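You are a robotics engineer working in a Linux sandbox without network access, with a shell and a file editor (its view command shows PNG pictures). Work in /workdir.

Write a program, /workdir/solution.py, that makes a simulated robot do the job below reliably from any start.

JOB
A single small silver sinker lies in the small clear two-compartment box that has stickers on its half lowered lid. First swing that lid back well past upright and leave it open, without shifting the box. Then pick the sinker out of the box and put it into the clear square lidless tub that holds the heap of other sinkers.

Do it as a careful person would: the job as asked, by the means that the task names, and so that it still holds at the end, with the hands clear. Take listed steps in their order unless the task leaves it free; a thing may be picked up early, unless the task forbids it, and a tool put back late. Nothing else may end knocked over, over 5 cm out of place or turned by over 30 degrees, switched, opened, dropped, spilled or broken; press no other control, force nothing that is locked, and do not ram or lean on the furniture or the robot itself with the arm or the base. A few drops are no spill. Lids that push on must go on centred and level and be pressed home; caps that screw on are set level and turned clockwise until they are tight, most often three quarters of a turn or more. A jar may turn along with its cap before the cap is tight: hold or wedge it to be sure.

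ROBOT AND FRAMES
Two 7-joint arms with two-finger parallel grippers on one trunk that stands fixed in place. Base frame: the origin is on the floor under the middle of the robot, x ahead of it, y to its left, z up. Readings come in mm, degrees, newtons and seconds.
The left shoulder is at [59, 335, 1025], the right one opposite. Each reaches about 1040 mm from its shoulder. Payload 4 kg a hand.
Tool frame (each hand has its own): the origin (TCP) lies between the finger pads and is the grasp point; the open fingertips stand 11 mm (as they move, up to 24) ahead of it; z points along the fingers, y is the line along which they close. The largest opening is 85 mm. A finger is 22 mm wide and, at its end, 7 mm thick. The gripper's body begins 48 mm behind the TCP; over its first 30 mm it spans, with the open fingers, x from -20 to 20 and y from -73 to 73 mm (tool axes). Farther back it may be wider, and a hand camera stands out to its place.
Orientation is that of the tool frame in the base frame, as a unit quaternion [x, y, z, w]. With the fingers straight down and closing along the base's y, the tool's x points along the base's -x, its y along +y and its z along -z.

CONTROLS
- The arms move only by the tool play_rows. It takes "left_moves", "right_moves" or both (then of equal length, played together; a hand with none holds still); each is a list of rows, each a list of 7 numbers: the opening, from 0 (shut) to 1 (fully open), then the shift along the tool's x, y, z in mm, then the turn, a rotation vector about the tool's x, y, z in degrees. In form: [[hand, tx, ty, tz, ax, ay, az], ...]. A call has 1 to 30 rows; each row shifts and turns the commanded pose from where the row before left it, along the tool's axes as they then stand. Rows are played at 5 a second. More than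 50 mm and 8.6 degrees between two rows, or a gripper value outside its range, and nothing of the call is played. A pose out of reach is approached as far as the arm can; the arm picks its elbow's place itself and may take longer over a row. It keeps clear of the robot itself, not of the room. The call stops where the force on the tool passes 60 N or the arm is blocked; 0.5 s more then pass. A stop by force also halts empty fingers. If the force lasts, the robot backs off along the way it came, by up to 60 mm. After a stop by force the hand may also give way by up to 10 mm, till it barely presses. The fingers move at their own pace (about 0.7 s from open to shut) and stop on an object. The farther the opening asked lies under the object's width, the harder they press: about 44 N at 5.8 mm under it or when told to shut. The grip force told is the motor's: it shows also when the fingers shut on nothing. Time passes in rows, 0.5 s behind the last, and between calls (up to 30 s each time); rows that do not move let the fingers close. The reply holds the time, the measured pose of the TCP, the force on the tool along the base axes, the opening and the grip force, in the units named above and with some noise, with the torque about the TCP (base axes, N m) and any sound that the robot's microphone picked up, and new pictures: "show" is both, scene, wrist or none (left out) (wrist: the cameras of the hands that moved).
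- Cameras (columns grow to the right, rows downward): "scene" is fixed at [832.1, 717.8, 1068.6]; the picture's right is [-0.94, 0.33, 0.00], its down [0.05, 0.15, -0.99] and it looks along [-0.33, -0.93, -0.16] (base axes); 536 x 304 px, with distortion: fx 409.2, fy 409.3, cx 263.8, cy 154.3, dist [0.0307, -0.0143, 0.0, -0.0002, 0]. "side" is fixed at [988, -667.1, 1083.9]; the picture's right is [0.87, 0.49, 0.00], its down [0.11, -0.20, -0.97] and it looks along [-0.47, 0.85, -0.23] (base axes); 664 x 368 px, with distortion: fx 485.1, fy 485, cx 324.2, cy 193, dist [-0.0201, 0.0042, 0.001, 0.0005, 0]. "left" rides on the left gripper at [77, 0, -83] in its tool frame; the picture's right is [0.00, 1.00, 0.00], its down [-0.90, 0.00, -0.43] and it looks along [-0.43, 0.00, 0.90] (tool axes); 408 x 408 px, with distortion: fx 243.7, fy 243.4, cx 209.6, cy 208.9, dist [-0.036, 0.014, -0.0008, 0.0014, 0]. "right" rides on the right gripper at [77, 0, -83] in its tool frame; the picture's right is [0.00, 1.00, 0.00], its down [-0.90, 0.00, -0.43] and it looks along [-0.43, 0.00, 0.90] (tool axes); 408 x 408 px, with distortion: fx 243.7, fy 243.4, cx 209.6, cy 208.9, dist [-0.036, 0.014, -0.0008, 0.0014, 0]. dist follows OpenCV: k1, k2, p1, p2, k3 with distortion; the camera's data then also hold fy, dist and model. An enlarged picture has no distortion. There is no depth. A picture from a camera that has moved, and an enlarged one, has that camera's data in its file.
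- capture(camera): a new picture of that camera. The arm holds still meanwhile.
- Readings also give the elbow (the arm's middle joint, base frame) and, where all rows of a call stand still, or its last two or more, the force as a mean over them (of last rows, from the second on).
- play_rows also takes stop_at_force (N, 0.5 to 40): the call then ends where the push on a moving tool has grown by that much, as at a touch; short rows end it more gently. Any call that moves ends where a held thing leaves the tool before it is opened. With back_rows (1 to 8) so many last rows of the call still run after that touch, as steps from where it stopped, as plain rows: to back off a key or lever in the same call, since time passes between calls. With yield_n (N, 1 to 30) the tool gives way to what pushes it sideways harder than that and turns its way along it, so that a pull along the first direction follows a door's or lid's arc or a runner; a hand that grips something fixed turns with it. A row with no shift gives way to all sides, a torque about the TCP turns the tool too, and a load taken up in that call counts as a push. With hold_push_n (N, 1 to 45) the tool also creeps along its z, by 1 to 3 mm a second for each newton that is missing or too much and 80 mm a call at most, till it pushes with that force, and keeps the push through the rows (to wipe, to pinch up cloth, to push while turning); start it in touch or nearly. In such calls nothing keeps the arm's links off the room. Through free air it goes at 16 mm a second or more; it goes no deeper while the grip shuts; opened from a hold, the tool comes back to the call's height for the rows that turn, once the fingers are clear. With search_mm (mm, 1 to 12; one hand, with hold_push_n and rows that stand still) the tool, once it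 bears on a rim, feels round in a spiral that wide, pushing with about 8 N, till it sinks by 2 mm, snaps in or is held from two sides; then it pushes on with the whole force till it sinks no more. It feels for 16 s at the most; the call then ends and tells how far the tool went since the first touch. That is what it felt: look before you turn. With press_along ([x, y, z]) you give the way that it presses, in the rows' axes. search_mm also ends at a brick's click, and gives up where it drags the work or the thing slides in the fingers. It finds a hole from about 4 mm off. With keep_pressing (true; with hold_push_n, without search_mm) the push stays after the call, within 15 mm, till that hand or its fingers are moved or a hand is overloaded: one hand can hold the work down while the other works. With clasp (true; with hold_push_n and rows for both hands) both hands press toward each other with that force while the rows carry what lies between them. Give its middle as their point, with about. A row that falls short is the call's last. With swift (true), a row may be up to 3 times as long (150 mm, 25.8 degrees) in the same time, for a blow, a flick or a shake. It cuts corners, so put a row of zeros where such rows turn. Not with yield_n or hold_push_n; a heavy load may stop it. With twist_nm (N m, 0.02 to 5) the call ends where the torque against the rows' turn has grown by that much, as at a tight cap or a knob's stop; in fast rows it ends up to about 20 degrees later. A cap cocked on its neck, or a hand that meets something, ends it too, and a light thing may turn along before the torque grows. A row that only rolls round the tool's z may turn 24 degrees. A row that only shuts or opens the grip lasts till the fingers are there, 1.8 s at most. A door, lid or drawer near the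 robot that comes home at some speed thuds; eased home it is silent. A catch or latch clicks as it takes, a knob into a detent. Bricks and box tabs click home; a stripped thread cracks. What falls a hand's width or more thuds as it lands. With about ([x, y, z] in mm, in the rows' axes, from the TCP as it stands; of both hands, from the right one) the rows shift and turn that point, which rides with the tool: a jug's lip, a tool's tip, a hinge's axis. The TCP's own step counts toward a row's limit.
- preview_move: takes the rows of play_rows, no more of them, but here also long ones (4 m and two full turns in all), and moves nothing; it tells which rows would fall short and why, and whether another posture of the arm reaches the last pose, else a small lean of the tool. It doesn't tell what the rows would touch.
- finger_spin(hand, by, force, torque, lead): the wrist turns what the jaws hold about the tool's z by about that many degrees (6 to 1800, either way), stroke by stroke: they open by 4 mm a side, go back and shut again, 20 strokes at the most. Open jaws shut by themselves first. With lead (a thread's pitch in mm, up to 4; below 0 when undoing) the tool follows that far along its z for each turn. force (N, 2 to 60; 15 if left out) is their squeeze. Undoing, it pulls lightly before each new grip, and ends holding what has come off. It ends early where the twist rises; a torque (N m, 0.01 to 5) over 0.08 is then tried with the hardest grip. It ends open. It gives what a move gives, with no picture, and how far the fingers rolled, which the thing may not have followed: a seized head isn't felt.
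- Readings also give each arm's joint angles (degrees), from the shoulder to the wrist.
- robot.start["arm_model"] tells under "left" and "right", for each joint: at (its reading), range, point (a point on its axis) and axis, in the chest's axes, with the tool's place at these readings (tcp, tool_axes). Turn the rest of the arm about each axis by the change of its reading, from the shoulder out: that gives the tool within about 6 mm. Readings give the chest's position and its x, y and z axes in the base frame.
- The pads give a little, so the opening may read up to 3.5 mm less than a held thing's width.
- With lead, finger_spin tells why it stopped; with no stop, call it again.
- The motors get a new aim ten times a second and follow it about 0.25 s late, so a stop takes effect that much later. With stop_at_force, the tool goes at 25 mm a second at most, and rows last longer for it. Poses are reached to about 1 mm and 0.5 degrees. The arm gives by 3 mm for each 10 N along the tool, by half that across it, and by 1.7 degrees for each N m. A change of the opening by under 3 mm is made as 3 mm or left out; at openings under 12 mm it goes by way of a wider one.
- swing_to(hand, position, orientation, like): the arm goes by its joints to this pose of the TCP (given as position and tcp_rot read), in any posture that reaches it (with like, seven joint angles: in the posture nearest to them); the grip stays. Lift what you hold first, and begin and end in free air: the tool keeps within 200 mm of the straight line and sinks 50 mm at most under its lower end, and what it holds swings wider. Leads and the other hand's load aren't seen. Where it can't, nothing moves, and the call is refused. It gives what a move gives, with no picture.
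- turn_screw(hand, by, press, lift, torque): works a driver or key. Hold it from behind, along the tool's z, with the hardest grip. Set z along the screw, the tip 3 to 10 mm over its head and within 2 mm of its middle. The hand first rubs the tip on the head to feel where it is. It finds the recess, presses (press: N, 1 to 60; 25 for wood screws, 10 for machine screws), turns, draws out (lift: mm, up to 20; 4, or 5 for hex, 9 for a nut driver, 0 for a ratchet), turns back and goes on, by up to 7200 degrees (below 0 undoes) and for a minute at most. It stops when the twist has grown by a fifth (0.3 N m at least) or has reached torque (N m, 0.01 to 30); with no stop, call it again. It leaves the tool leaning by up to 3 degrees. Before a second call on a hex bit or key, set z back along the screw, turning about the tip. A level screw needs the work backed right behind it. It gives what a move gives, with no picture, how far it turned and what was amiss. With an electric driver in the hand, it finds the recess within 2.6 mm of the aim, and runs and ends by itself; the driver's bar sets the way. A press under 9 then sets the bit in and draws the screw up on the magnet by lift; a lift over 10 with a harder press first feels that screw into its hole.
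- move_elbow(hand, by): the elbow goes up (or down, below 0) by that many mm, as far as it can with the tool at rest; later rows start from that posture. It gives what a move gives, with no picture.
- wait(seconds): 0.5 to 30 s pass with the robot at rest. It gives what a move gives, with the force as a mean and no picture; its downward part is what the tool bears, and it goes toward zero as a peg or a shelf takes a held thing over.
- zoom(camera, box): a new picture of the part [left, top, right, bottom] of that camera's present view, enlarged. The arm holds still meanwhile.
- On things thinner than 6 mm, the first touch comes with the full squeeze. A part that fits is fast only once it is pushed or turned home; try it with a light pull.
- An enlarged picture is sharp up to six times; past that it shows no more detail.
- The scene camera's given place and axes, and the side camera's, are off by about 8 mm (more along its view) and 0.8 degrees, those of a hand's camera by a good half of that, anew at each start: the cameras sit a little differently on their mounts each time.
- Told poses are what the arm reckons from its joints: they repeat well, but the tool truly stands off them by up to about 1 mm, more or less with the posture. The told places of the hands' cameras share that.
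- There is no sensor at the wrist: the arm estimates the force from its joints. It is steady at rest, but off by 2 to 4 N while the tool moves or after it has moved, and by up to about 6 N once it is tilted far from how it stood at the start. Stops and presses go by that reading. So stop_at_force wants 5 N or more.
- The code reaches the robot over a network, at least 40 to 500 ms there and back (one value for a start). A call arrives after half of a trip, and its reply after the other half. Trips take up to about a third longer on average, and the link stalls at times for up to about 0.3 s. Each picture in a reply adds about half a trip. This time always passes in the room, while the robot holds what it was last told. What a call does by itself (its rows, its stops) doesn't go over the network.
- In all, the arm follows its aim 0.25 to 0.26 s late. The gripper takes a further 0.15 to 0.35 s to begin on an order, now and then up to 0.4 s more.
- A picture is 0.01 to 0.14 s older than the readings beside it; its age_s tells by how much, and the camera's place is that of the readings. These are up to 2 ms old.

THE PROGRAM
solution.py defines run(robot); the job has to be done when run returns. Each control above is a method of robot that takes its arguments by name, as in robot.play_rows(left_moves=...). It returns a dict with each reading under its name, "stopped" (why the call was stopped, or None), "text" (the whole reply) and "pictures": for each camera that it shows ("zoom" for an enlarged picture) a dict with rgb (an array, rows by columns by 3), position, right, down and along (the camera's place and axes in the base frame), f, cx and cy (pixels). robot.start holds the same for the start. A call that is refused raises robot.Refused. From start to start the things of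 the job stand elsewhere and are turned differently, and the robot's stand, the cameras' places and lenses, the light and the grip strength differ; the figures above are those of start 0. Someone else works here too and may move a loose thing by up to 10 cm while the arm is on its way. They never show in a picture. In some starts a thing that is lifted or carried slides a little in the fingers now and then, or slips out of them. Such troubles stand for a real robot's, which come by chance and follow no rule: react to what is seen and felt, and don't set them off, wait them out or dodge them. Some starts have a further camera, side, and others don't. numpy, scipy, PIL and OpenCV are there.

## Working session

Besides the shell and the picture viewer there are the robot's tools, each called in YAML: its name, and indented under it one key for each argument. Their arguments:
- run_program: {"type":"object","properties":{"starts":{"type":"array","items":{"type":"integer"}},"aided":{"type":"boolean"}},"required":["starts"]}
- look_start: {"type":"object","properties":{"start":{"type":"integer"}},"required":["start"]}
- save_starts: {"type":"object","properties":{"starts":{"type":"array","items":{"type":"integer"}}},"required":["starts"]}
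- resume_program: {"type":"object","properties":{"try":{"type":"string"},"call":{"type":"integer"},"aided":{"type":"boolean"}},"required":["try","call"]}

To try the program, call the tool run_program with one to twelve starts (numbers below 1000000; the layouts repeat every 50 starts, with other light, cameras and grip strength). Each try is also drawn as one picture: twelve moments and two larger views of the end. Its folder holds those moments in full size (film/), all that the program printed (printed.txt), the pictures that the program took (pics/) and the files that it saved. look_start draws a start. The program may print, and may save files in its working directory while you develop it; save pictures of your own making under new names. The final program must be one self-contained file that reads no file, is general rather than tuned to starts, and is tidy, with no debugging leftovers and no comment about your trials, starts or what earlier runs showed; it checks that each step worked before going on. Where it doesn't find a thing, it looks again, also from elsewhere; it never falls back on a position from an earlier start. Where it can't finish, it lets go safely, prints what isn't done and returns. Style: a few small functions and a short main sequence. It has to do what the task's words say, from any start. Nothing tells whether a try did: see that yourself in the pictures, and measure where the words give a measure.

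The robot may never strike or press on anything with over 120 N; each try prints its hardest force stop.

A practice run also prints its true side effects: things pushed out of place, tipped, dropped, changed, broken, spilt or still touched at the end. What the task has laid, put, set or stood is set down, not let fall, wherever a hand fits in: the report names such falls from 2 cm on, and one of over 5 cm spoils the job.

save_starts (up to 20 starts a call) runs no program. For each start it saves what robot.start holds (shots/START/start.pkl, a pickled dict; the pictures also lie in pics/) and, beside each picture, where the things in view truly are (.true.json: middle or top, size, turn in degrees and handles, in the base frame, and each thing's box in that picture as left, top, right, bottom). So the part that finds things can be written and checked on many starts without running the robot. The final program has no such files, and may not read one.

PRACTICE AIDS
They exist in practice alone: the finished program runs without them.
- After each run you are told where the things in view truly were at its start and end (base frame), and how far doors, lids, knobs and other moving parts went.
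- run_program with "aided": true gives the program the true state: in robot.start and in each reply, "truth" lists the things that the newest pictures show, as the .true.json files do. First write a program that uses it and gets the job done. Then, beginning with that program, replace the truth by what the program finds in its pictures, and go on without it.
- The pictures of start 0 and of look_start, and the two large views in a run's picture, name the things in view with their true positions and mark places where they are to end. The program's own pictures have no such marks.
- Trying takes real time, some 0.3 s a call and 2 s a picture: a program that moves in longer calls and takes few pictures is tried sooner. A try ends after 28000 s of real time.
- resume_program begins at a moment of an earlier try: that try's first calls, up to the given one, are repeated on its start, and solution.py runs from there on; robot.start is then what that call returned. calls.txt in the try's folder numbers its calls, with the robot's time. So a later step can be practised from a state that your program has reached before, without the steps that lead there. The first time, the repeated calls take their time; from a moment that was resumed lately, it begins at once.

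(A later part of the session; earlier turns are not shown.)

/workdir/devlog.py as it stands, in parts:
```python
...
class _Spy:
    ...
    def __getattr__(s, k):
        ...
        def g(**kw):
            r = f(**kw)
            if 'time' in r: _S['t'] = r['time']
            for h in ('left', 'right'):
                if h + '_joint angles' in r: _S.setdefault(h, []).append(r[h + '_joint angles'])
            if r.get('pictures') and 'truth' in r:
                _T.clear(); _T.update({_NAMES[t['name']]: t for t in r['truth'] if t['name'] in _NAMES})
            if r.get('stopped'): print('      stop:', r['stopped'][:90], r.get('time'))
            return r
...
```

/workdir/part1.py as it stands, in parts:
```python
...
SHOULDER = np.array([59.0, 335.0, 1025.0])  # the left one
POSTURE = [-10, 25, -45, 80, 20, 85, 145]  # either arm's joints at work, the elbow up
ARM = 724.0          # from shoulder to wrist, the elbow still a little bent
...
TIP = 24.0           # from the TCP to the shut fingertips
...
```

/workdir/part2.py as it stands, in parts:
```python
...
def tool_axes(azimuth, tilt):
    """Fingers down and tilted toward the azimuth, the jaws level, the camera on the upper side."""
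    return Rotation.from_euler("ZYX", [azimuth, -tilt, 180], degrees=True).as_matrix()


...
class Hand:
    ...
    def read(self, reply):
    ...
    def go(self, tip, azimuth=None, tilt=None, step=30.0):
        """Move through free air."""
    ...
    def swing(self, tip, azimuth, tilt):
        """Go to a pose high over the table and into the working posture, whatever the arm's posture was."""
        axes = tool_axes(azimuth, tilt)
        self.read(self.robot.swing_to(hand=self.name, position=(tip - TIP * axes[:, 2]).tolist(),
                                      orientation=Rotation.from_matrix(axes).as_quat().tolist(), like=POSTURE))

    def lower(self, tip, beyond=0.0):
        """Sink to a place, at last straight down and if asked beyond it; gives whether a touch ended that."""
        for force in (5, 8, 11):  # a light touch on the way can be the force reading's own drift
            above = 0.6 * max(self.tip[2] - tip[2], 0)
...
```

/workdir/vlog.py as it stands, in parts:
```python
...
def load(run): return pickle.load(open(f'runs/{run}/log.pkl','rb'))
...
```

resume_program:
  try: "011_start33"
  call: 22
  aided: true

```text
start 33: the program ran to its end; ended at 100 s after 34 calls; force stops 0; side effects: box left is still touched; picture: runs/013_start33/film.png
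truly, at the start (base frame, mm): labelled sorting box lid middle [717.0, 20.0, 826.0], turned to 44.9 degrees (shut 0.0, open 182.0); spare sinker middle [700.0, -13.0, 767.0], turned -90.0 degrees; sinker tub middle [588.0, -255.0, 778.0], turned 0.0 degrees; sinker middle [544.0, -232.0, 767.0], turned -112.0 degrees; sinker middle [544.0, -252.0, 767.0], turned -123.0 degrees; sinker middle [555.0, -221.0, 767.0], turned -127.0 degrees; sinker middle [555.0, -243.0, 767.0], turned -39.0 degrees; sinker middle [553.0, -257.0, 767.0], turned -171.0 degrees; sinker middle [563.0, -230.0, 767.0], turned -104.0 degrees; sinker middle [554.0, -266.0, 767.0], turned -178.0 degrees; sinker middle [569.0, -210.0, 767.0], turned 39.0 degrees; sinker middle [554.0, -282.0, 767.0], turned -76.0 degrees; sinker middle [566.0, -256.0, 767.0], turned -58.0 degrees; sinker middle [577.0, -229.0, 767.0], turned 12.0 degrees; sinker middle [575.0, -246.0, 767.0], turned -98.0 degrees; sinker middle [581.0, -212.0, 767.0], turned 70.0 degrees
truly, at the end (base frame, mm): labelled sorting box lid middle [791.0, 20.0, 803.0], turned to 157.2 degrees (shut 0.0, open 182.0); spare sinker middle [701.0, -12.0, 767.0], turned -90.0 degrees; sinker tub middle [588.0, -255.0, 778.0], turned 0.0 degrees; labelled sorting box middle [700.0, 20.0, 775.0], turned -90.0 degrees; sinker middle [593.0, -210.0, 767.0], turned -11.0 degrees; sinker middle [581.0, -212.0, 767.0], turned 70.0 degrees; sinker middle [569.0, -210.0, 767.0], turned 39.0 degrees; sinker middle [591.0, -222.0, 767.0], turned 150.0 degrees; sinker middle [603.0, -228.0, 767.0], turned -147.0 degrees; sinker middle [608.0, -236.0, 767.0], turned -167.0 degrees; sinker middle [577.0, -229.0, 767.0], turned 12.0 degrees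; sinker middle [555.0, -221.0, 767.0], turned -127.0 degrees; sinker middle [585.0, -235.0, 767.0], turned -163.0 degrees; sinker middle [563.0, -230.0, 767.0], turned -104.0 degrees; sinker middle [611.0, -246.0, 767.0], turned 166.0 degrees; sinker middle [590.0, -244.0, 767.0], turned -15.0 degrees
truly, parts that move: labelled sorting box lid turns from 0 (shut) to 182 (open) degrees: 44.9 at the start, 44.8 to 157.2 on the way, 157.2 at the end
78]/0.0 box[700, 20, 775]/-90.0
   TR [-0.6  0.7  0. ] 66.8 L [716.8, 56.1, 879.7] F [1.4, 1.4, -1.0] [-1.9, 0.1, 6.6] R [651.7, -23.0, 813.9] [-155.1  -42.7 -174.6   96.    15.5   -3.9  -19.6] elb [311.9, 193.0, 1333.0] [344.1, -125.8, 1259.0] lid[747, 20, 836]/84.0 sinker[701, -12, 767]/-90.0 tub[588, -255, 778]/0.0 box[700, 20, 775]/-90.0
   TR [-0.2 -0.2 -0.5] 70.2 L [739.7, 56.1, 880.1] F [2.0, -1.3, -0.7] [-2.0, 0.3, 6.6] R [651.6, -23.0, 813.9] [-157.2  -44.6 -176.5   91.5   19.2   -1.4  -22.1] elb [324.8, 199.0, 1324.2] [344.1, -125.8, 1259.0] lid[759, 20, 835]/99.8 sinker[701, -12, 767]/-90.0 tub[588, -255, 778]/0.0 box[700, 20, 775]/-90.0
   TR [-0.8  0.3 -0.1] 83.6 L [761.6, 56.9, 873.8] F [0.8, -1.0, 0.0] [-1.8, 0.3, 6.7] R [651.6, -22.9, 813.9] [-134.7  -55.4 -133.3   86.    82.5  -27.9 -107.1] elb [294.1, 71.2, 1260.0] [344.1, -125.8, 1259.0] lid[771, 20, 829]/116.0 sinker[701, -12, 767]/-90.0 tub[588, -255, 778]/0.0 box[700, 20, 775]/-90.0
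   TR [-0.3 -0.3  0.6] 86.9 L [781.8, 57.4, 860.5] F [1.2, -1.7, -1.5] [-1.8, 0.3, 6.7] R [651.6, -22.9, 813.9] [-136.6  -58.3 -133.6   82.    83.1  -28.4 -109. ] elb [311.1, 70.9, 1242.0] [344.1, -125.8, 1259.0] lid[781, 20, 821]/132.1 sinker[701, -12, 767]/-90.0 tub[588, -255, 778]/0.0 box[700, 20, 775]/-90.0
   TR [ 0.2 -0.7 -0. ] 90.0 L [793.6, 57.0, 845.3] F [0.6, -1.1, -0.3] [-1.9, 0.3, 6.7] R [651.6, -22.9, 813.9] [-138.   -60.7 -134.    79.2   83.5  -28.9 -110.5] elb [324.1, 71.2, 1227.0] [344.1, -125.8, 1259.0] lid[788, 20, 810]/148.7 sinker[701, -12, 767]/-90.0 tub[588, -255, 778]/0.0 box[700, 20, 775]/-90.0
   TR [ 0.4  1.2 -0.4] 92.7 L [797.6, 58.1, 837.1] F [-0.1, -0.6, 0.1] [-1.9, 0.2, 6.6] R [651.6, -22.9, 813.9] [-138.6  -61.7 -134.2   78.5   82.4  -28.9 -109.8] elb [329.1, 71.1, 1219.9] [344.1, -125.8, 1259.0] lid[791, 20, 803]/157.2 sinker[701, -12, 767]/-90.0 tub[588, -255, 778]/0.0 box[700, 20, 775]/-90.0
   TR  95.5 L [775.7, 66.2, 892.2] F [-0.2, 1.4, 1.0] [-1.9, 0.2, 6.6] R [651.6, -22.9, 813.9] [-136.2  -54.9 -131.8   82.7   89.3  -30.5 -113.8] elb [299.8, 78.2, 1263.1] [344.1, -125.8, 1259.0] lid[791, 20, 803]/157.2 sinker[701, -12, 767]/-90.0 tub[588, -255, 778]/0.0 box[700, 20, 775]/-90.0
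   TR  99.3 L [575.3, 91.7, 937.6] F [0.7, 1.3, 0.0] [-1.6, 0.3, 6.7] R [651.6, -22.8, 813.9] [-115.3  -34.7 -120.8  109.7  109.1  -29.8 -123.4] elb [151.2, 102.9, 1368.1] [344.1, -125.8, 1259.0] lid[791, 20, 803]/157.2 sinker[701, -12, 767]/-90.0 tub[588, -255, 778]/0.0 box[700, 20, 775]/-90.0
```

```bash
cd /workdir; cat > kin.py <<'E'
import pickle,numpy as np
from scipy.spatial.transform import Rotation as R
exec(open('part1.py').read()); exec(open('part2.py').read())
np.set_printoptions(suppress=True,precision=1,linewidth=200)
S=pickle.load(open('shots/0/start.pkl','rb')); M=S['arm_model']; CH=np.array(S['chest position'] if 'chest position' in S else S['chest_position'])
def fk(side,q):
    m=M[side]; Rm=np.eye(3); t=np.zeros(3); ax=[];pt=[]
    for a,p,q0,qi in zip(np.array(m['axis']),np.array(m['point']),m['at'],q):
        a=Rm@a/np.linalg.norm(a); p=Rm@p+t; ax.append(a); pt.append(p+CH)
        r=R.from_rotvec(a*np.radians(qi-q0)).as_matrix(); Rm=r@Rm; t=r@(t-p)+p
    tcp=Rm@m['tcp']+t+CH; A=Rm@np.array(m['tool_axes']).T
    ax=np.array(ax);pt=np.array(pt)
    J=np.vstack([np.cross(ax,tcp-pt).T/1000,ax.T])
    return tcp,A,J,pt
def err(tcp,A,T,B): return np.r_[(T-tcp)/1000,R.from_matrix(B@A.T).as_rotvec()]
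def ik(side,q,T,B,n=30,null=None):
    q=np.array(q,float)
    for i in range(n):
        tcp,A,J,pt=fk(side,q); e=err(tcp,A,T,B)
        if np.abs(e).max()<1e-4: break
        d=J.T@np.linalg.solve(J@J.T+1e-5*np.eye(6),e); q+=np.degrees(d)*min(1,0.3/np.abs(d).max())
    return q
def target(tip,az,tilt):
    B=tool_axes(az,tilt); return np.array(tip)-TIP*B[:,2],B
def manifold(side,q,T,B,steps=200,ds=6):
    q=ik(side,q,T,B,100); out=[q.copy()]; last=None
    for i in range(steps):
        J=fk(side,q)[2]; n=np.linalg.svd(J)[2][-1]
        if last is not None and n@last<0:n=-n
        last=n; q=ik(side,q+ds*n,T,B); out.append(q.copy())
    return np.array(out)
if __name__=='__main__':
    print(fk('left',[-155.1,-42.7,-174.6,96.,15.5,-3.9,-19.6])[0],fk('left',[-155.1,-42.7,-174.6,96.,15.5,-3.9,-19.6])[3][3])
    for name,t in (('survey',([540,180,1030],0,35)),('lid0',([645,52,857],-20,45))):
        print(name)
        for q in manifold('left',[-93.5,-4.6,-84.4,112.3,-12.3,44.,15.4],*target(*t),steps=150,ds=8)[::3]:
            print((q+180)%360-180,fk('left',q)[3][3])
E
python kin.py
```

```text
[716.8  56.2 879.5] [ 311.7  193.2 1333.4]
survey
[-93.  -20.6 -98.4 108.9 -23.9  34.4   3.4] [  55.4  175.7 1416.2]
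[-91.1 -27.7 -89.  108.9 -38.9  39.7  16.7] [  52.2  128.3 1394. ]
[-92.  -36.7 -80.  108.9 -52.7  48.7  28.4] [  58.2   73.  1358. ]
[-95.4 -47.2 -70.9 109.  -64.2  61.2  37.2] [  79.6   17.6 1305.9]
[-100.8  -58.1  -61.5  109.1  -73.4   76.    43. ] [ 118.8  -25.5 1242.2]
[-107.8  -68.4  -51.7  109.3  -80.9   91.9   46.4] [ 172.8  -46.6 1174.8]
[-116.2  -77.4  -41.1  109.5  -87.8  108.1   47.8] [ 235.5  -42.4 1112. ]
[-125.7  -84.6  -29.9  109.7  -95.   124.    47.2] [ 299.8  -14.  1060.7]
[-135.9  -89.6  -18.4  110.  -103.9  138.9   43.8] [ 358.1   32.9 1025.5]
[-145.3  -92.1   -7.9  110.3 -116.   151.2   36. ] [ 402.6   86.1 1008. ]
[-152.3  -92.9   -0.1  110.5 -131.4  159.1   23.4] [ 429.7  130.  1003.6]
[-157.   -92.8    5.1  110.6 -148.2  163.1    8.5] [ 444.9  161.  1004.5]
[-160.5  -92.5    9.   110.7 -165.4  165.    -7.3] [ 454.6  184.7 1007.2]
[-163.6  -92.    12.3  110.8  177.3  165.4  -23.3] [ 461.9  205.7 1011. ]
[-166.7  -91.4   15.7  110.8  160.1  164.5  -39.4] [ 468.1  227.4 1016.2]
[-170.3  -90.3   19.8  110.9  143.   162.   -55. ] [ 473.9  253.6 1024.3]
[-175.4  -88.4   25.5  111.1  126.4  156.8  -69.4] [ 478.8  290.2 1039. ]
[177.3 -84.6  33.6 111.3 111.9 147.1 -80.7] [ 478.5  342.9 1067.7]
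[168.6 -78.1  43.6 111.5 101.1 133.2 -86.9] [ 464.2  404.2 1115.5]
[160.  -69.3  53.7 111.7  93.2 117.3 -89.1] [ 431.2  456.2 1177.8]
[152.5 -59.   63.3 111.8  86.5 100.8 -88.8] [ 381.3  487.4 1246.3]
[146.1 -47.6  72.4 112.   79.7  84.4 -86.4] [ 319.9  492.9 1312.9]
[141.2 -35.7  81.4 112.   71.9  68.6 -81.9] [ 254.3  472.3 1369.9]
[138.7 -24.3  91.1 112.1  62.3  54.7 -74.7] [ 193.7  431.5 1410.7]
[140.9 -14.9 103.1 112.   50.9  44.4 -65.1] [ 148.   384.4 1432.7]
[150.   -9.3 118.4 111.9  41.1  38.7 -56.1] [ 121.7  348.5 1440.7]
[163.6  -6.9 135.6 111.6  34.7  36.  -49.9] [ 108.7  327.3 1442.8]
[178.7  -5.9 153.  111.3  30.3  34.6 -45.6] [ 101.   313.5 1443.4]
[-165.7   -5.7  170.4  110.8   26.4   33.6  -41.9] [  95.3  302.4 1443.3]
[-150.    -6.  -172.3  110.3   22.4   32.9  -38.2] [  90.2  291.7 1442.9]
[-134.5   -6.9 -155.1  109.9   17.7   32.2  -34. ] [  84.9  279.8 1442. ]
[-119.9   -8.4 -138.3  109.5   11.4   31.6  -28.4] [  78.7  264.5 1440.1]
[-107.1  -11.1 -122.4  109.2    2.3   31.3  -20.2] [  71.   242.9 1436.4]
[ -97.9  -15.3 -108.8  109.   -10.1   32.    -9. ] [  62.4  212.5 1428.9]
[-92.8 -20.9 -97.8 108.9 -24.7  34.6   4.2] [  55.1  173.4 1415.3]
[-91.1 -28.2 -88.5 108.9 -39.7  40.1  17.4] [  52.3  125.4 1392.4]
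[-92.1 -37.3 -79.5 109.  -53.4  49.3  29. ] [  59.    69.9 1355.5]
[-95.6 -47.8 -70.4 109.  -64.8  61.9  37.6] [  81.3   14.8 1302.7]
[-101.1  -58.7  -61.   109.1  -73.8   76.9   43.3] [ 121.4  -27.2 1238.5]
[-108.2  -68.9  -51.1  109.3  -81.3   92.8   46.5] [ 176.1  -47.1 1171.2]
[-116.7  -77.9  -40.5  109.5  -88.2  109.    47.8] [ 239.1  -41.4 1108.9]
[-126.3  -85.   -29.3  109.7  -95.4  124.9   47.1] [ 303.2  -11.8 1058.4]
[-136.4  -89.8  -17.8  110.  -104.4  139.7   43.5] [ 360.9   35.8 1024.1]
[-145.7  -92.2   -7.4  110.3 -116.8  151.7   35.4] [ 404.5   88.9 1007.5]
[-152.6  -92.9    0.2  110.5 -132.3  159.4   22.7] [ 430.7  131.9 1003.5]
[-157.2  -92.8    5.3  110.6 -149.2  163.3    7.6] [ 445.6  162.4 1004.6]
[-160.7  -92.5    9.1  110.7 -166.4  165.    -8.2] [ 455.1  185.9 1007.4]
[-163.7  -92.    12.5  110.8  176.4  165.4  -24.2] [ 462.2  206.9 1011.2]
[-166.8  -91.3   15.9  110.9  159.2  164.4  -40.2] [ 468.4  228.7 1016.6]
[-170.6  -90.3   20.1  111.   142.1  161.8  -55.8] [ 474.2  255.3 1024.9]
[-175.7  -88.3   25.8  111.1  125.5  156.4  -70.2] [ 478.9  292.6 1040.1]
lid0
[-171.9  -39.1  155.4  113.1  -45.5  -22.8   48.8] [ 318.4  275.3 1352.7]
[179.3 -42.9 141.5 113.4 -53.5 -30.4  61.6] [ 344.1  316.6 1335.2]
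[171.2 -49.6 126.6 113.7 -57.8 -40.7  72.3] [ 375.7  363.2 1301.4]
[165.4 -58.9 112.3 113.9 -59.  -53.1  81.7] [ 409.5  406.6 1246.7]
[162.5 -70.2  99.1 114.  -57.6 -66.7  90.5] [ 439.5  436.4 1172.8]
[162.4 -82.2  86.8 114.  -54.1 -80.4  99.4] [ 460.1  445.  1087.7]
[164.8 -93.9  74.7 113.9 -48.7 -93.1 109. ] [ 468.2  430.4 1002. ]
[ 169.4 -104.3   62.3  113.8  -41.3 -104.2  119.7] [463.9 396.2 926.1]
[ 176.  -112.7   49.4  113.5  -32.3 -112.8  131.4] [449.7 349.5 866.6]
[-176.  -118.8   36.1  113.3  -22.1 -118.8  143.9] [429.2 297.5 825.1]
[-167.1 -122.7   22.6  112.9  -11.1 -122.1  156.7] [405.2 244.6 799.5]
[-157.6 -124.5    8.9  112.5    0.1 -123.2  169.6] [379.1 192.3 787.3]
[-147.8 -124.3   -5.   112.1   11.3 -122.2 -177.7] [351.  140.5 786.9]
[-138.2 -122.2  -18.9  111.7   22.1 -119.  -165.3] [320.8  88.9 798.8]
[-129.  -117.8  -32.9  111.4   32.4 -113.6 -153.4] [288.3  38.2 825. ]
[-120.9 -111.2  -46.6  111.1   41.7 -105.7 -142.1] [254.6  -8.9 868.4]
[-114.5 -102.2  -59.8  110.9   49.8  -95.4 -131.7] [222.6 -46.6 930.2]
[-110.3  -91.5  -72.4  110.7   56.2  -83.3 -122.1] [ 196.5  -67.8 1007.6]
[-108.4  -79.8  -84.9  110.7   60.8  -69.9 -113.2] [ 180.7  -67.4 1093.2]
[-109.2  -68.   -97.6  110.7   63.5  -56.2 -104.5] [ 177.5  -44.7 1176.5]
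[-112.9  -57.2 -111.   110.8   63.8  -43.   -95. ] [ 186.1   -4.4 1247.3]
[-119.2  -48.7 -125.1  111.    60.6  -31.7  -84. ] [ 202.6   43.5 1298.3]
[-126.8  -43.1 -138.5  111.3   53.2  -23.3  -70.8] [ 220.8   87.6 1329.1]
[-133.9  -39.9 -149.6  111.5   42.1  -18.   -55.5] [ 236.4  122.  1345.5]
[-139.9  -38.1 -158.5  111.8   28.7  -15.1  -39.1] [ 249.   147.9 1354. ]
[-145.1  -37.2 -166.   112.    14.2  -13.8  -22.4] [ 259.5  169.  1358.7]
[-150.   -36.7 -173.   112.2   -0.6  -13.6   -5.5] [ 269.5  188.2 1361.4]
[-155.2  -36.6  179.7  112.4  -15.2  -14.4   11.2] [ 280.1  208.2 1362.4]
[-161.1  -37.   171.2  112.7  -29.1  -16.5   27.6] [ 292.9  231.4 1361.4]
[-168.5  -38.2  160.5  113.   -41.3  -20.5   43. ] [ 309.8  260.9 1356.6]
[-177.1  -41.1  147.3  113.3  -50.7  -27.    56.7] [ 332.8  298.9 1343.9]
[174.3 -46.5 132.6 113.6 -56.5 -36.2  68.2] [ 362.3  344.1 1317.5]
[167.4 -54.8 118.  113.8 -58.9 -47.9  78. ] [ 395.9  390.1 1271.4]
[163.3 -65.5 104.3 113.9 -58.5 -61.1  87. ] [ 428.2  426.6 1204.7]
[162.1 -77.4  91.7 114.  -55.8 -74.9  95.7] [ 453.1  444.3 1122.9]
[163.5 -89.3  79.6 113.9 -51.1 -88.1 105. ] [ 466.5  439.  1036.1]
[ 167.3 -100.3   67.4  113.8  -44.5 -100.   115.2] [467.  412.  955.1]
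[ 173.1 -109.6   54.7  113.6  -36.2 -109.6  126.5] [456.4 369.4 888.5]
[-179.4 -116.6   41.5  113.4  -26.3 -116.7  138.7] [438.  318.9 839.8]
[-170.8 -121.4   28.1  113.1  -15.6 -121.1  151.5] [415.2 266.  808.1]
[-161.5 -124.    14.5  112.7   -4.5 -123.   164.4] [389.9 213.4 790.7]
[-151.8 -124.6    0.7  112.3    6.8 -122.9  177.2] [362.6 161.5 785.6]
[-142.  -123.3  -13.3  111.9   17.8 -120.6 -170.3] [333.3 109.8 792.4]
[-132.6 -119.9  -27.2  111.5   28.3 -116.1 -158.1] [301.7  58.5 812.5]
[-124.1 -114.2  -41.   111.2   38.1 -109.2 -146.6] [268.3   9.4 848.6]
[-116.9 -106.1  -54.5  111.    46.7  -99.9 -135.8] [235.1 -32.9 902.9]
[-111.7  -96.   -67.4  110.8   53.8  -88.4 -125.9] [206.1 -61.6 974.7]
[-108.9  -84.6  -79.8  110.7   59.2  -75.5 -116.8] [ 185.7  -70.3 1058.1]
[-108.6  -72.7  -92.3  110.7   62.7  -61.8 -108. ] [ 177.3  -56.4 1143.7]
[-111.1  -61.4 -105.5  110.8   64.   -48.2  -99. ] [ 181.4  -22.3 1220.7]
[-116.4  -51.8 -119.4  110.9   62.3  -36.   -88.7] [ 195.4   24.  1280.2]
```

```bash
cd /workdir; cat > t_kin.py <<'E'
from kin import *
import sys
def path(side,q,poses,n=12):
    out=[]
    last=poses[0]
    for p in poses:
        for b in np.linspace(last,p,n)[1:]:
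            q=ik(side,q,*target(b[:3],b[3],b[4]))
        last=p; out.append(q.copy())
    return out
for q0 in ([-39,36,-99,112,72,69,-82],[-41,24,-89,112,62,55,-75],[-34,48,-108,112,80,84,-86]):
    print(q0)
    for name,P in (('lid near',[(540,180,1030,0,35),(479,335,1025,0,25),(589,90,920,-20,45),(645,52,857,-20,45),(815,55,825,-20,45),(589,90,920,-20,35),(479,335,1025,0,25)]),
              ('lid far',[(540,180,1030,0,35),(479,335,1025,0,25),(689,90,920,-20,55),(745,52,857,-20,55),(915,55,825,-20,55),(689,90,920,-20,35),(479,335,1025,0,25)]),
              ('pick',[(540,180,1030,0,35),(690,140,900,-18,25),(705,155,800,-60,45),(520,-150,900,-45,25),(690,140,900,-18,25),(750,87,810,-80,20),(750,87,763,-80,20),(620,-100,810,-38,20),(690,140,900,-18,25),(479,335,1025,0,25)])):
        print(' ',name)
        for p,q in zip(P,path('left',q0,np.array(P,float))): print('   ',p,q,fk('left',q)[3][3])
E
python t_kin.py
```

```text
[-39, 36, -99, 112, 72, 69, -82]
  lid near
    (540, 180, 1030, 0, 35) [-33.2  36.3 -94.6 108.9  72.8  69.4 -82.2] [ 257.4  473.9 1367.5]
    (479, 335, 1025, 0, 25) [ -64.1   46.1 -114.2  112.4   62.7   77.7  -60.7] [ 177.9  605.4 1320.5]
    (589, 90, 920, -20, 45) [-20.9  53.3 -80.5 120.1 111.   58.7 -94.5] [ 367.8  458.9 1281.2]
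    (645, 52, 857, -20, 45) [-12.6  63.4 -72.1 110.7 120.1  58.6 -94.5] [ 422.5  420.9 1218.3]
    (815, 55, 825, -20, 45) [ -9.1  73.1 -66.8  78.1 110.4  44.  -66.1] [ 454.4  402.2 1152.7]
    (589, 90, 920, -20, 35) [-19.8  51.2 -80.3 109.5  90.8  57.1 -76.5] [ 361.5  449.7 1292.9]
    (479, 335, 1025, 0, 25) [ -66.6   42.5 -111.8  112.4   59.9   73.   -57.8] [ 158.3  592.6 1338.7]
  lid far
    (540, 180, 1030, 0, 35) [-33.2  36.3 -94.6 108.9  72.8  69.4 -82.2] [ 257.4  473.9 1367.5]
    (479, 335, 1025, 0, 25) [ -64.1   46.1 -114.2  112.4   62.7   77.7  -60.7] [ 177.9  605.4 1320.5]
    (689, 90, 920, -20, 55) [-21.7  63.3 -76.9 112.6 130.   57.1 -94. ] [ 403.   477.3 1219.1]
    (745, 52, 857, -20, 55) [-14.2  72.6 -71.1 101.1 136.8  54.9 -92.7] [ 445.1  437.5 1156.2]
    (915, 55, 825, -20, 55) [ -6.3  79.9 -64.5  62.8 119.6  32.7 -65.1] [ 469.8  384.3 1104. ]
    (689, 90, 920, -20, 35) [-16.6  56.9 -75.4  91.7  86.9  55.3 -59.6] [ 391.7  439.3 1259.7]
    (479, 335, 1025, 0, 25) [ -68.6   39.7 -110.   112.4   57.5   69.5  -55.3] [ 143.6  580.7 1352.3]
  pick
    (540, 180, 1030, 0, 35) [-33.2  36.3 -94.6 108.9  72.8  69.4 -82.2] [ 257.4  473.9 1367.5]
    (690, 140, 900, -18, 25) [-18.8  62.2 -80.4  83.4  79.4  66.9 -47.4] [ 406.4  459.  1226.1]
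    (705, 155, 800, -60, 45) [-38.1  89.5 -89.   87.8  79.1  45.   14.8] [ 383.7  598.9 1034.8]
    (520, -150, 900, -45, 25) [ 12.1  62.1 -79.3  81.9  79.6  67.4 -49.5] [ 423.1  263.  1226.9]
    (690, 140, 900, -18, 25) [-18.7  61.5 -79.2  83.4  78.5  65.9 -47.2] [ 404.2  457.3 1230.8]
    (750, 87, 810, -80, 20) [ -4.9  82.1 -88.4  39.3  69.5  81.1  45.9] [ 473.4  377.3 1088.9]
    (750, 87, 763, -80, 20) [ -5.8  85.7 -87.3  41.6  71.   77.2  45.7] [ 475.9  383.5 1062.3]
    (620, -100, 810, -38, 20) [  9.6  72.2 -74.7  69.9  81.   66.9 -41.1] [ 455.   273.4 1158.8]
    (690, 140, 900, -18, 25) [-18.7  61.6 -79.3  83.4  78.5  66.  -47.2] [ 404.4  457.5 1230.4]
    (479, 335, 1025, 0, 25) [ -67.1   41.9 -111.4  112.4   59.3   72.2  -57.2] [ 154.8  589.9 1341.9]
[-41, 24, -89, 112, 62, 55, -75]
  lid near
    (540, 180, 1030, 0, 35) [-33.8  25.5 -83.4 108.9  63.3  56.2 -75.7] [ 200.   436.8 1406.9]
    (479, 335, 1025, 0, 25) [ -71.1   35.7 -107.5  112.3   53.8   64.9  -51.5] [ 125.   562.2 1369.7]
    (589, 90, 920, -20, 45) [ -17.    41.7  -66.3  120.2  110.7   43.7 -101.2] [ 320.9  419.2 1342.6]
    (645, 52, 857, -20, 45) [  -8.3   54.2  -59.5  110.9  119.3   47.  -102.4] [ 393.4  387.1 1275.1]
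    (815, 55, 825, -20, 45) [ -4.9  65.7 -52.2  78.3 103.3  33.3 -71. ] [ 439.4  370.3 1202.4]
    (589, 90, 920, -20, 35) [-15.8  40.3 -65.5 109.6  83.1  42.1 -75. ] [ 315.1  411.5 1349.3]
    (479, 335, 1025, 0, 25) [ -74.6   30.2 -104.3  112.3   48.    59.   -45.6] [ 102.1  532.6 1391.2]
  lid far
    (540, 180, 1030, 0, 35) [-33.8  25.5 -83.4 108.9  63.3  56.2 -75.7] [ 200.   436.8 1406.9]
    (479, 335, 1025, 0, 25) [ -71.1   35.7 -107.5  112.3   53.8   64.9  -51.5] [ 125.   562.2 1369.7]
    (689, 90, 920, -20, 55) [ -18.2   53.5  -64.5  112.7  131.4   46.5 -105.1] [ 375.3  442.8 1279.6]
    (745, 52, 857, -20, 55) [ -10.6   64.3  -59.4  101.2  137.    46.6 -103.7] [ 429.   407.4 1211.7]
    (915, 55, 825, -20, 55) [ -2.1  73.1 -47.6  63.  113.9  23.2 -74.9] [ 460.8  352.4 1151.3]
    (689, 90, 920, -20, 35) [-12.4  47.7 -60.1  91.9  75.5  42.5 -56.6] [ 358.4  404.4 1312. ]
    (479, 335, 1025, 0, 25) [ -77.5   25.5 -101.7  112.3   42.2   54.5  -39.8] [  85.5  504.4 1406.9]
  pick
    (540, 180, 1030, 0, 35) [-33.8  25.5 -83.4 108.9  63.3  56.2 -75.7] [ 200.   436.8 1406.9]
    (690, 140, 900, -18, 25) [-17.2  56.1 -70.4  83.5  70.9  58.8 -44.8] [ 387.5  441.5 1264.4]
    (705, 155, 800, -60, 45) [-38.   85.1 -83.   87.8  72.7  39.3  17.1] [ 383.2  596.5 1066.8]
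    (520, -150, 900, -45, 25) [ 13.5  56.6 -70.2  81.9  71.8  60.1 -47.3] [ 400.6  257.8 1261.2]
    (690, 140, 900, -18, 25) [-16.9  55.2 -68.9  83.5  69.6  57.7 -44.3] [ 384.8  438.5 1269.4]
    (750, 87, 810, -80, 20) [ -4.9  80.  -81.4  39.3  62.5  78.6  47.2] [ 470.9  375.9 1104. ]
    (750, 87, 763, -80, 20) [ -5.7  83.5 -80.3  41.6  64.   74.5  46.9] [ 474.3  381.9 1078.4]
    (620, -100, 810, -38, 20) [ 11.1  67.6 -65.4  69.9  72.6  60.6 -39.3] [ 441.2  264.2 1190.5]
    (690, 140, 900, -18, 25) [-16.9  55.3 -68.9  83.5  69.6  57.7 -44.3] [ 384.9  438.6 1269.3]
    (479, 335, 1025, 0, 25) [ -73.9   31.3 -104.9  112.3   49.2   60.1  -46.8] [ 106.2  538.6 1387.3]
[-34, 48, -108, 112, 80, 84, -86]
  lid near
    (540, 180, 1030, 0, 35) [ -29.6   47.6 -104.4  108.9   80.7   84.3  -86.5] [ 319.9  492.9 1313.1]
    (479, 335, 1025, 0, 25) [ -56.5   56.  -121.5  112.5   69.4   91.6  -67.7] [ 238.4  626.4 1264.6]
    (589, 90, 920, -20, 45) [-21.2  65.2 -92.2 120.1 113.2  73.7 -88.5] [ 409.4  478.  1206.9]
    (645, 52, 857, -20, 45) [-14.5  73.6 -83.7 110.7 122.7  70.6 -86.9] [ 446.4  441.  1149.4]
    (815, 55, 825, -20, 45) [-11.1  81.  -80.1  78.  117.5  54.1 -60.6] [ 464.8  420.2 1096.8]
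    (589, 90, 920, -20, 35) [-20.   62.7 -92.7 109.5  97.3  72.5 -75.9] [ 404.5  468.3 1223.3]
    (479, 335, 1025, 0, 25) [ -58.4   53.6 -119.6  112.5   67.9   88.1  -66.1] [ 223.1  623.5 1278.7]
  lid far
    (540, 180, 1030, 0, 35) [ -29.6   47.6 -104.4  108.9   80.7   84.3  -86.5] [ 319.9  492.9 1313.1]
    (479, 335, 1025, 0, 25) [ -56.5   56.  -121.5  112.5   69.4   91.6  -67.7] [ 238.4  626.4 1264.6]
    (689, 90, 920, -20, 55) [-22.7  74.  -88.4 112.6 131.   68.3 -83.9] [ 427.3  495.8 1146.6]
    (745, 52, 857, -20, 55) [-16.   81.8 -82.5 101.1 138.5  63.6 -82.2] [ 456.4  455.2 1090.9]
    (915, 55, 825, -20, 55) [ -8.2  86.8 -79.3  62.7 126.   40.9 -56.8] [ 474.   400.3 1054.1]
    (689, 90, 920, -20, 35) [-17.7  66.7 -88.9  91.7  96.4  68.6 -59.6] [ 422.5  457.5 1196.6]
    (479, 335, 1025, 0, 25) [ -59.8   51.8 -118.3  112.5   66.8   85.5  -64.9] [ 211.9  620.4 1289. ]
  pick
    (540, 180, 1030, 0, 35) [ -29.6   47.6 -104.4  108.9   80.7   84.3  -86.5] [ 319.9  492.9 1313.1]
    (690, 140, 900, -18, 25) [-19.   69.6 -91.3  83.4  88.4  76.6 -48.8] [ 426.9  469.1 1177.2]
    (705, 155, 800, -60, 45) [-37.6  95.3 -97.   87.8  86.3  52.6  13.1] [384.8 595.9 992.3]
    (520, -150, 900, -45, 25) [ 11.7  68.7 -89.3  81.8  87.9  76.  -50.8] [ 443.9  262.6 1183.7]
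    (690, 140, 900, -18, 25) [-19.1  69.  -90.5  83.4  87.8  75.9 -48.8] [ 425.4  468.7 1181.1]
    (750, 87, 810, -80, 20) [ -4.7  84.5 -96.4  39.3  77.4  84.1  44.8] [ 475.8  376.5 1071.3]
    (750, 87, 763, -80, 20) [ -5.6  88.3 -95.3  41.6  78.9  80.4  44.6] [ 477.3  383.  1043.6]
    (620, -100, 810, -38, 20) [  8.8  77.9 -85.   69.8  90.1  74.5 -41.9] [ 466.9  278.1 1119.3]
    (690, 140, 900, -18, 25) [-19.1  69.2 -90.7  83.4  87.9  76.1 -48.8] [ 425.8  468.8 1180.1]
    (479, 335, 1025, 0, 25) [ -59.3   52.6 -118.8  112.5   67.3   86.5  -65.4] [ 216.4  621.7 1284.9]
```

```bash
cd /workdir; python - <<'E'
s=open('part1.py').read()
s=s.replace("POSTURE = [-10, 25, -45, 80, 20, 85, 145]  # either arm's joints at work, the elbow up","POSTURE = [-33, 31, -89, 109, 68, 63, -79]  # either arm's joints at work: the elbow up and out, the wrist bent")
open('part1.py','w').write(s)
s=open('part2.py').read()
s=s.replace('''        self.read(self.robot.swing_to(hand=self.name, position=(tip - TIP * axes[:, 2]).tolist(),
                                      orientation=Rotation.from_matrix(axes).as_quat().tolist(), like=POSTURE))
''','''        try:
            self.read(self.robot.swing_to(hand=self.name, position=(tip - TIP * axes[:, 2]).tolist(),
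                                          orientation=Rotation.from_matrix(axes).as_quat().tolist(), like=POSTURE))
        except self.robot.Refused:
            self.go(tip, azimuth, tilt)
''')
open('part2.py','w').write(s)
s=open('devlog.py').read()
s=s.replace("            r = f(**kw)\n","            try: r = f(**kw)\n            except s.Refused as e: print('      REFUSED', k, e); raise\n            if k == 'swing_to': print('      swung', np.array(r[kw['hand'] + '_joint angles']), r[kw['hand'] + '_elbow'])\n")
open('devlog.py','w').write(s)
E
cat part1.py part2.py devlog.py > solution.py
```

```text
(no output)
```

run_program:
  starts: [122,132,133,83,109,101]

```text
start 122: the program ran to its end; ended at 137 s after 69 calls; force stops 0; side effects: none; picture: runs/014_start122/film.png
truly, at the start (base frame, mm): labelled sorting box lid middle [767.0, 120.0, 826.0], turned to 44.9 degrees (shut 0.0, open 182.0); spare sinker middle [750.0, 87.0, 767.0], turned -90.0 degrees; sinker tub middle [658.0, -78.0, 778.0], turned -32.0 degrees; sinker middle [618.0, -100.0, 767.0], turned -107.0 degrees; sinker middle [615.0, -83.0, 767.0], turned -108.0 degrees; sinker middle [629.0, -119.0, 767.0], turned -4.0 degrees; sinker middle [627.0, -108.0, 767.0], turned -159.0 degrees; sinker middle [626.0, -86.0, 767.0], turned 35.0 degrees; sinker middle [632.0, -97.0, 767.0], turned -4.0 degrees; sinker middle [623.0, -69.0, 767.0], turned 149.0 degrees; sinker middle [641.0, -117.0, 767.0], turned 119.0 degrees; sinker middle [623.0, -51.0, 767.0], turned -156.0 degrees; sinker middle [628.0, -61.0, 767.0], turned 156.0 degrees; sinker middle [644.0, -106.0, 767.0], turned 142.0 degrees; sinker middle [640.0, -85.0, 767.0], turned 89.0 degrees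; sinker middle [649.0, -127.0, 767.0], turned 50.0 degrees
truly, at the end (base frame, mm): labelled sorting box lid middle [839.0, 121.0, 803.0], turned to 156.7 degrees (shut 0.0, open 182.0); spare sinker middle [669.0, -77.0, 767.0], turned -56.0 degrees; sinker tub middle [658.0, -78.0, 778.0], turned -32.0 degrees; sinker middle [629.0, -119.0, 767.0], turned -4.0 degrees; sinker middle [649.0, -127.0, 767.0], turned 50.0 degrees; sinker middle [627.0, -108.0, 767.0], turned -159.0 degrees; sinker middle [618.0, -100.0, 767.0], turned -107.0 degrees; sinker middle [641.0, -117.0, 767.0], turned 119.0 degrees; sinker middle [662.0, -121.0, 767.0], turned -50.0 degrees; sinker middle [644.0, -106.0, 767.0], turned 142.0 degrees; sinker middle [632.0, -97.0, 767.0], turned -4.0 degrees; sinker middle [615.0, -83.0, 767.0], turned -108.0 degrees; sinker middle [626.0, -86.0, 767.0], turned 35.0 degrees; sinker middle [657.0, -103.0, 767.0], turned -36.0 degrees; sinker middle [671.0, -113.0, 767.0], turned 128.0 degrees; sinker middle [639.0, -85.0, 767.0], turned 89.0 degrees
truly, parts that move: labelled sorting box lid turns from 0 (shut) to 182 (open) degrees: 44.9 at the start, 44.9 to 156.7 on the way, 156.7 at the end; pliers handle turns from 0 (shut) to 28 (open) degrees: 0 at the start, 0 to 0 on the way, 0 at the end

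start 132: the program ran to its end; ended at 168 s after 88 calls; force stops 0; side effects: none; picture: runs/014_start132/film.png
truly, at the start (base frame, mm): labelled sorting box lid middle [767.0, 120.0, 826.0], turned to 44.9 degrees (shut 0.0, open 182.0); spare sinker middle [750.0, 87.0, 767.0], turned -90.0 degrees; sinker tub middle [714.0, -53.0, 778.0], turned -124.0 degrees; sinker middle [671.0, -56.0, 767.0], turned -141.0 degrees; sinker middle [666.0, -42.0, 767.0], turned -42.0 degrees; sinker middle [679.0, -66.0, 767.0], turned 37.0 degrees; sinker middle [676.0, -35.0, 767.0], turned 28.0 degrees; sinker middle [695.0, -78.0, 767.0], turned -142.0 degrees; sinker middle [674.0, -23.0, 767.0], turned -95.0 degrees; sinker middle [692.0, -66.0, 767.0], turned 45.0 degrees; sinker middle [689.0, -51.0, 767.0], turned -127.0 degrees; sinker middle [687.0, -38.0, 767.0], turned 50.0 degrees
truly, at the end (base frame, mm): labelled sorting box lid middle [840.0, 120.0, 802.0], turned to 158.0 degrees (shut 0.0, open 182.0); spare sinker middle [750.0, 87.0, 767.0], turned -90.0 degrees; sinker tub middle [714.0, -53.0, 778.0], turned -124.0 degrees; sinker middle [679.0, -66.0, 767.0], turned 37.0 degrees; sinker middle [695.0, -78.0, 767.0], turned -142.0 degrees; sinker middle [671.0, -56.0, 767.0], turned -141.0 degrees; sinker middle [692.0, -66.0, 767.0], turned 45.0 degrees; labelled sorting box middle [749.0, 120.0, 775.0], turned -90.0 degrees; sinker middle [708.0, -77.0, 767.0], turned 42.0 degrees
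truly, parts that move: labelled sorting box lid turns from 0 (shut) to 182 (open) degrees: 44.9 at the start, 44.8 to 158 on the way, 158 at the end; swivel box lid turns from 0 (shut) to 182 (open) degrees: -0 at the start, -0 to -0 on the way, -0 at the end; pliers handle turns from 0 (shut) to 28 (open) degrees: 0 at the start, 0 to 0 on the way, 0 at the end

start 133: the program ran to its end; ended at 142 s after 67 calls; force stops 0; side effects: none; picture: runs/014_start133/film.png
truly, at the start (base frame, mm): labelled sorting box lid middle [717.0, 20.0, 826.0], turned to 44.9 degrees (shut 0.0, open 182.0); spare sinker middle [700.0, -13.0, 767.0], turned -90.0 degrees; sinker tub middle [588.0, -255.0, 778.0], turned 0.0 degrees; sinker middle [544.0, -232.0, 767.0], turned -112.0 degrees; sinker middle [544.0, -252.0, 767.0], turned -123.0 degrees; sinker middle [555.0, -221.0, 767.0], turned -127.0 degrees; sinker middle [555.0, -243.0, 767.0], turned -39.0 degrees; sinker middle [553.0, -257.0, 767.0], turned -171.0 degrees; sinker middle [554.0, -266.0, 767.0], turned -178.0 degrees; sinker middle [563.0, -230.0, 767.0], turned -104.0 degrees; sinker middle [554.0, -282.0, 767.0], turned -76.0 degrees; sinker middle [569.0, -210.0, 767.0], turned 39.0 degrees; sinker middle [566.0, -256.0, 767.0], turned -58.0 degrees; sinker middle [565.0, -279.0, 767.0], turned 67.0 degrees; sinker middle [577.0, -229.0, 767.0], turned 12.0 degrees; sinker middle [575.0, -246.0, 767.0], turned -98.0 degrees
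truly, at the end (base frame, mm): labelled sorting box lid middle [788.0, 19.0, 803.0], turned to 157.1 degrees (shut 0.0, open 182.0); spare sinker middle [591.0, -254.0, 767.0], turned 157.0 degrees; sinker tub middle [588.0, -255.0, 778.0], turned 0.0 degrees; sinker middle [554.0, -282.0, 767.0], turned -76.0 degrees; sinker middle [566.0, -296.0, 767.0], turned -74.0 degrees; sinker middle [554.0, -266.0, 767.0], turned -178.0 degrees; sinker middle [565.0, -279.0, 767.0], turned 67.0 degrees; sinker middle [544.0, -252.0, 767.0], turned -123.0 degrees; sinker middle [553.0, -257.0, 767.0], turned -171.0 degrees; sinker middle [579.0, -297.0, 767.0], turned -126.0 degrees; sinker middle [576.0, -285.0, 767.0], turned 29.0 degrees; sinker middle [586.0, -305.0, 767.0], turned 29.0 degrees; sinker middle [576.0, -271.0, 767.0], turned 122.0 degrees; sinker middle [555.0, -243.0, 767.0], turned -39.0 degrees; sinker middle [566.0, -256.0, 767.0], turned -58.0 degrees; sinker middle [544.0, -232.0, 767.0], turned -112.0 degrees
truly, parts that move: labelled sorting box lid turns from 0 (shut) to 182 (open) degrees: 44.9 at the start, 44.9 to 157.1 on the way, 157.1 at the end

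start 83: the program ran to its end; ended at 136 s after 68 calls; force stops 0; side effects: none; picture: runs/014_start83/film.png
truly, at the start (base frame, mm): labelled sorting box lid middle [717.0, 20.0, 826.0], turned to 44.9 degrees (shut 0.0, open 182.0); spare sinker middle [700.0, -13.0, 767.0], turned -90.0 degrees; sinker tub middle [588.0, -255.0, 778.0], turned 0.0 degrees; sinker middle [544.0, -232.0, 767.0], turned -112.0 degrees; sinker middle [555.0, -221.0, 767.0], turned -127.0 degrees; sinker middle [544.0, -252.0, 767.0], turned -123.0 degrees; sinker middle [555.0, -243.0, 767.0], turned -39.0 degrees; sinker middle [563.0, -230.0, 767.0], turned -104.0 degrees; sinker middle [569.0, -210.0, 767.0], turned 39.0 degrees; sinker middle [553.0, -257.0, 767.0], turned -171.0 degrees; sinker middle [581.0, -212.0, 767.0], turned 70.0 degrees; sinker middle [577.0, -229.0, 767.0], turned 12.0 degrees; sinker middle [554.0, -266.0, 767.0], turned -178.0 degrees; sinker middle [566.0, -256.0, 767.0], turned -58.0 degrees; sinker middle [575.0, -246.0, 767.0], turned -98.0 degrees; sinker middle [585.0, -235.0, 767.0], turned -163.0 degrees
truly, at the end (base frame, mm): labelled sorting box lid middle [789.0, 20.0, 805.0], turned to 155.0 degrees (shut 0.0, open 182.0); spare sinker middle [595.0, -253.0, 767.0], turned 156.0 degrees; sinker tub middle [588.0, -255.0, 778.0], turned 0.0 degrees; sinker middle [554.0, -282.0, 767.0], turned -76.0 degrees; sinker middle [566.0, -296.0, 767.0], turned -74.0 degrees; sinker middle [554.0, -266.0, 767.0], turned -178.0 degrees; sinker middle [565.0, -279.0, 767.0], turned 67.0 degrees; sinker middle [544.0, -252.0, 767.0], turned -123.0 degrees; sinker middle [553.0, -257.0, 767.0], turned -171.0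 degrees; sinker middle [579.0, -297.0, 767.0], turned -126.0 degrees; sinker middle [576.0, -285.0, 767.0], turned 29.0 degrees; sinker middle [586.0, -305.0, 767.0], turned 29.0 degrees; sinker middle [576.0, -271.0, 767.0], turned 121.0 degrees; sinker middle [555.0, -243.0, 767.0], turned -39.0 degrees; sinker middle [566.0, -256.0, 767.0], turned -58.0 degrees; sinker middle [544.0, -232.0, 767.0], turned -112.0 degrees
truly, parts that move: labelled sorting box lid turns from 0 (shut) to 182 (open) degrees: 44.9 at the start, 44.9 to 155 on the way, 155 at the end

start 109: the program ran to its end; ended at 169 s after 93 calls; force stops 0; side effects: none; picture: runs/014_start109/film.png
truly, at the start (base frame, mm): labelled sorting box lid middle [817.0, 120.0, 826.0], turned to 44.9 degrees (shut 0.0, open 182.0); spare sinker middle [800.0, 87.0, 767.0], turned -90.0 degrees; sinker tub middle [732.0, -82.0, 778.0], turned 134.0 degrees; sinker middle [696.0, -109.0, 767.0], turned 123.0 degrees; sinker middle [706.0, -117.0, 767.0], turned -156.0 degrees; sinker middle [712.0, -127.0, 767.0], turned 173.0 degrees; sinker middle [706.0, -103.0, 767.0], turned -76.0 degrees; sinker middle [702.0, -89.0, 767.0], turned -13.0 degrees; sinker middle [704.0, -81.0, 767.0], turned -33.0 degrees; sinker middle [721.0, -108.0, 767.0], turned 146.0 degrees; sinker middle [730.0, -129.0, 767.0], turned 6.0 degrees; sinker middle [719.0, -98.0, 767.0], turned -29.0 degrees; sinker middle [732.0, -118.0, 767.0], turned 30.0 degrees; sinker middle [710.0, -72.0, 767.0], turned -61.0 degrees; sinker middle [723.0, -88.0, 767.0], turned 119.0 degrees; sinker middle [746.0, -130.0, 767.0], turned 22.0 degrees
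truly, at the end (base frame, mm): labelled sorting box lid middle [895.0, 117.0, 801.0], turned to 159.3 degrees (shut 0.0, open 182.0); spare sinker middle [735.0, -95.0, 767.0], turned 6.0 degrees; sinker tub middle [732.0, -82.0, 778.0], turned 134.0 degrees; sinker middle [712.0, -127.0, 767.0], turned 173.0 degrees; sinker middle [696.0, -109.0, 767.0], turned 123.0 degrees; sinker middle [706.0, -117.0, 767.0], turned -156.0 degrees; sinker middle [706.0, -103.0, 767.0], turned -76.0 degrees; sinker middle [730.0, -129.0, 767.0], turned 6.0 degrees; sinker middle [702.0, -89.0, 767.0], turned -13.0 degrees; sinker middle [721.0, -108.0, 767.0], turned 146.0 degrees; sinker middle [732.0, -118.0, 767.0], turned 30.0 degrees; sinker middle [746.0, -130.0, 767.0], turned 22.0 degrees; sinker middle [719.0, -98.0, 767.0], turned -29.0 degrees; sinker middle [704.0, -81.0, 767.0], turned -33.0 degrees
truly, parts that move: labelled sorting box lid turns from 0 (shut) to 182 (open) degrees: 44.9 at the start, 44.8 to 159.3 on the way, 159.3 at the end

start 101: the program ran to its end; ended at 140 s after 67 calls; force stops 0; side effects: none; picture: runs/014_start101/film.png
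truly, at the start (base frame, mm): labelled sorting box lid middle [717.0, 120.0, 826.0], turned to 44.9 degrees (shut 0.0, open 182.0); sinker tub middle [679.0, -234.0, 778.0], turned 12.0 degrees; sinker middle [631.0, -220.0, 767.0], turned -100.0 degrees; sinker middle [640.0, -207.0, 767.0], turned -116.0 degrees; sinker middle [635.0, -239.0, 767.0], turned -112.0 degrees; sinker middle [652.0, -193.0, 767.0], turned 51.0 degrees; sinker middle [644.0, -229.0, 767.0], turned -28.0 degrees; sinker middle [649.0, -215.0, 767.0], turned -93.0 degrees; sinker middle [645.0, -243.0, 767.0], turned -159.0 degrees; sinker middle [663.0, -193.0, 767.0], turned 82.0 degrees; sinker middle [663.0, -211.0, 767.0], turned 24.0 degrees; sinker middle [648.0, -252.0, 767.0], turned -166.0 degrees; sinker middle [658.0, -239.0, 767.0], turned -47.0 degrees; sinker middle [665.0, -228.0, 767.0], turned -87.0 degrees; sinker middle [675.0, -189.0, 767.0], turned 0.0 degrees; sinker middle [672.0, -215.0, 767.0], turned -151.0 degrees
truly, at the end (base frame, mm): labelled sorting box lid middle [790.0, 119.0, 802.0], turned to 158.3 degrees (shut 0.0, open 182.0); spare sinker middle [690.0, -225.0, 767.0], turned 104.0 degrees; sinker tub middle [679.0, -234.0, 778.0], turned 12.0 degrees; sinker middle [635.0, -239.0, 767.0], turned -112.0 degrees; sinker middle [651.0, -267.0, 767.0], turned -64.0 degrees; sinker middle [648.0, -252.0, 767.0], turned -166.0 degrees; sinker middle [631.0, -220.0, 767.0], turned -100.0 degrees; sinker middle [645.0, -243.0, 767.0], turned -159.0 degrees; sinker middle [644.0, -229.0, 767.0], turned -28.0 degrees; sinker middle [666.0, -278.0, 767.0], turned -63.0 degrees; sinker middle [662.0, -262.0, 767.0], turned 79.0 degrees; sinker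 middle [658.0, -239.0, 767.0], turned -47.0 degrees; sinker middle [640.0, -207.0, 767.0], turned -116.0 degrees; sinker middle [674.0, -265.0, 767.0], turned 40.0 degrees; sinker middle [649.0, -215.0, 767.0], turned -93.0 degrees; sinker middle [678.0, -277.0, 767.0], turned -115.0 degrees
truly, parts that move: labelled sorting box lid turns from 0 (shut) to 182 (open) degrees: 44.9 at the start, 44.9 to 158.3 on the way, 158.3 at the end; pliers handle turns from 0 (shut) to 28 (open) degrees: 0 at the start, 0 to 0 on the way, 0 at the end
```

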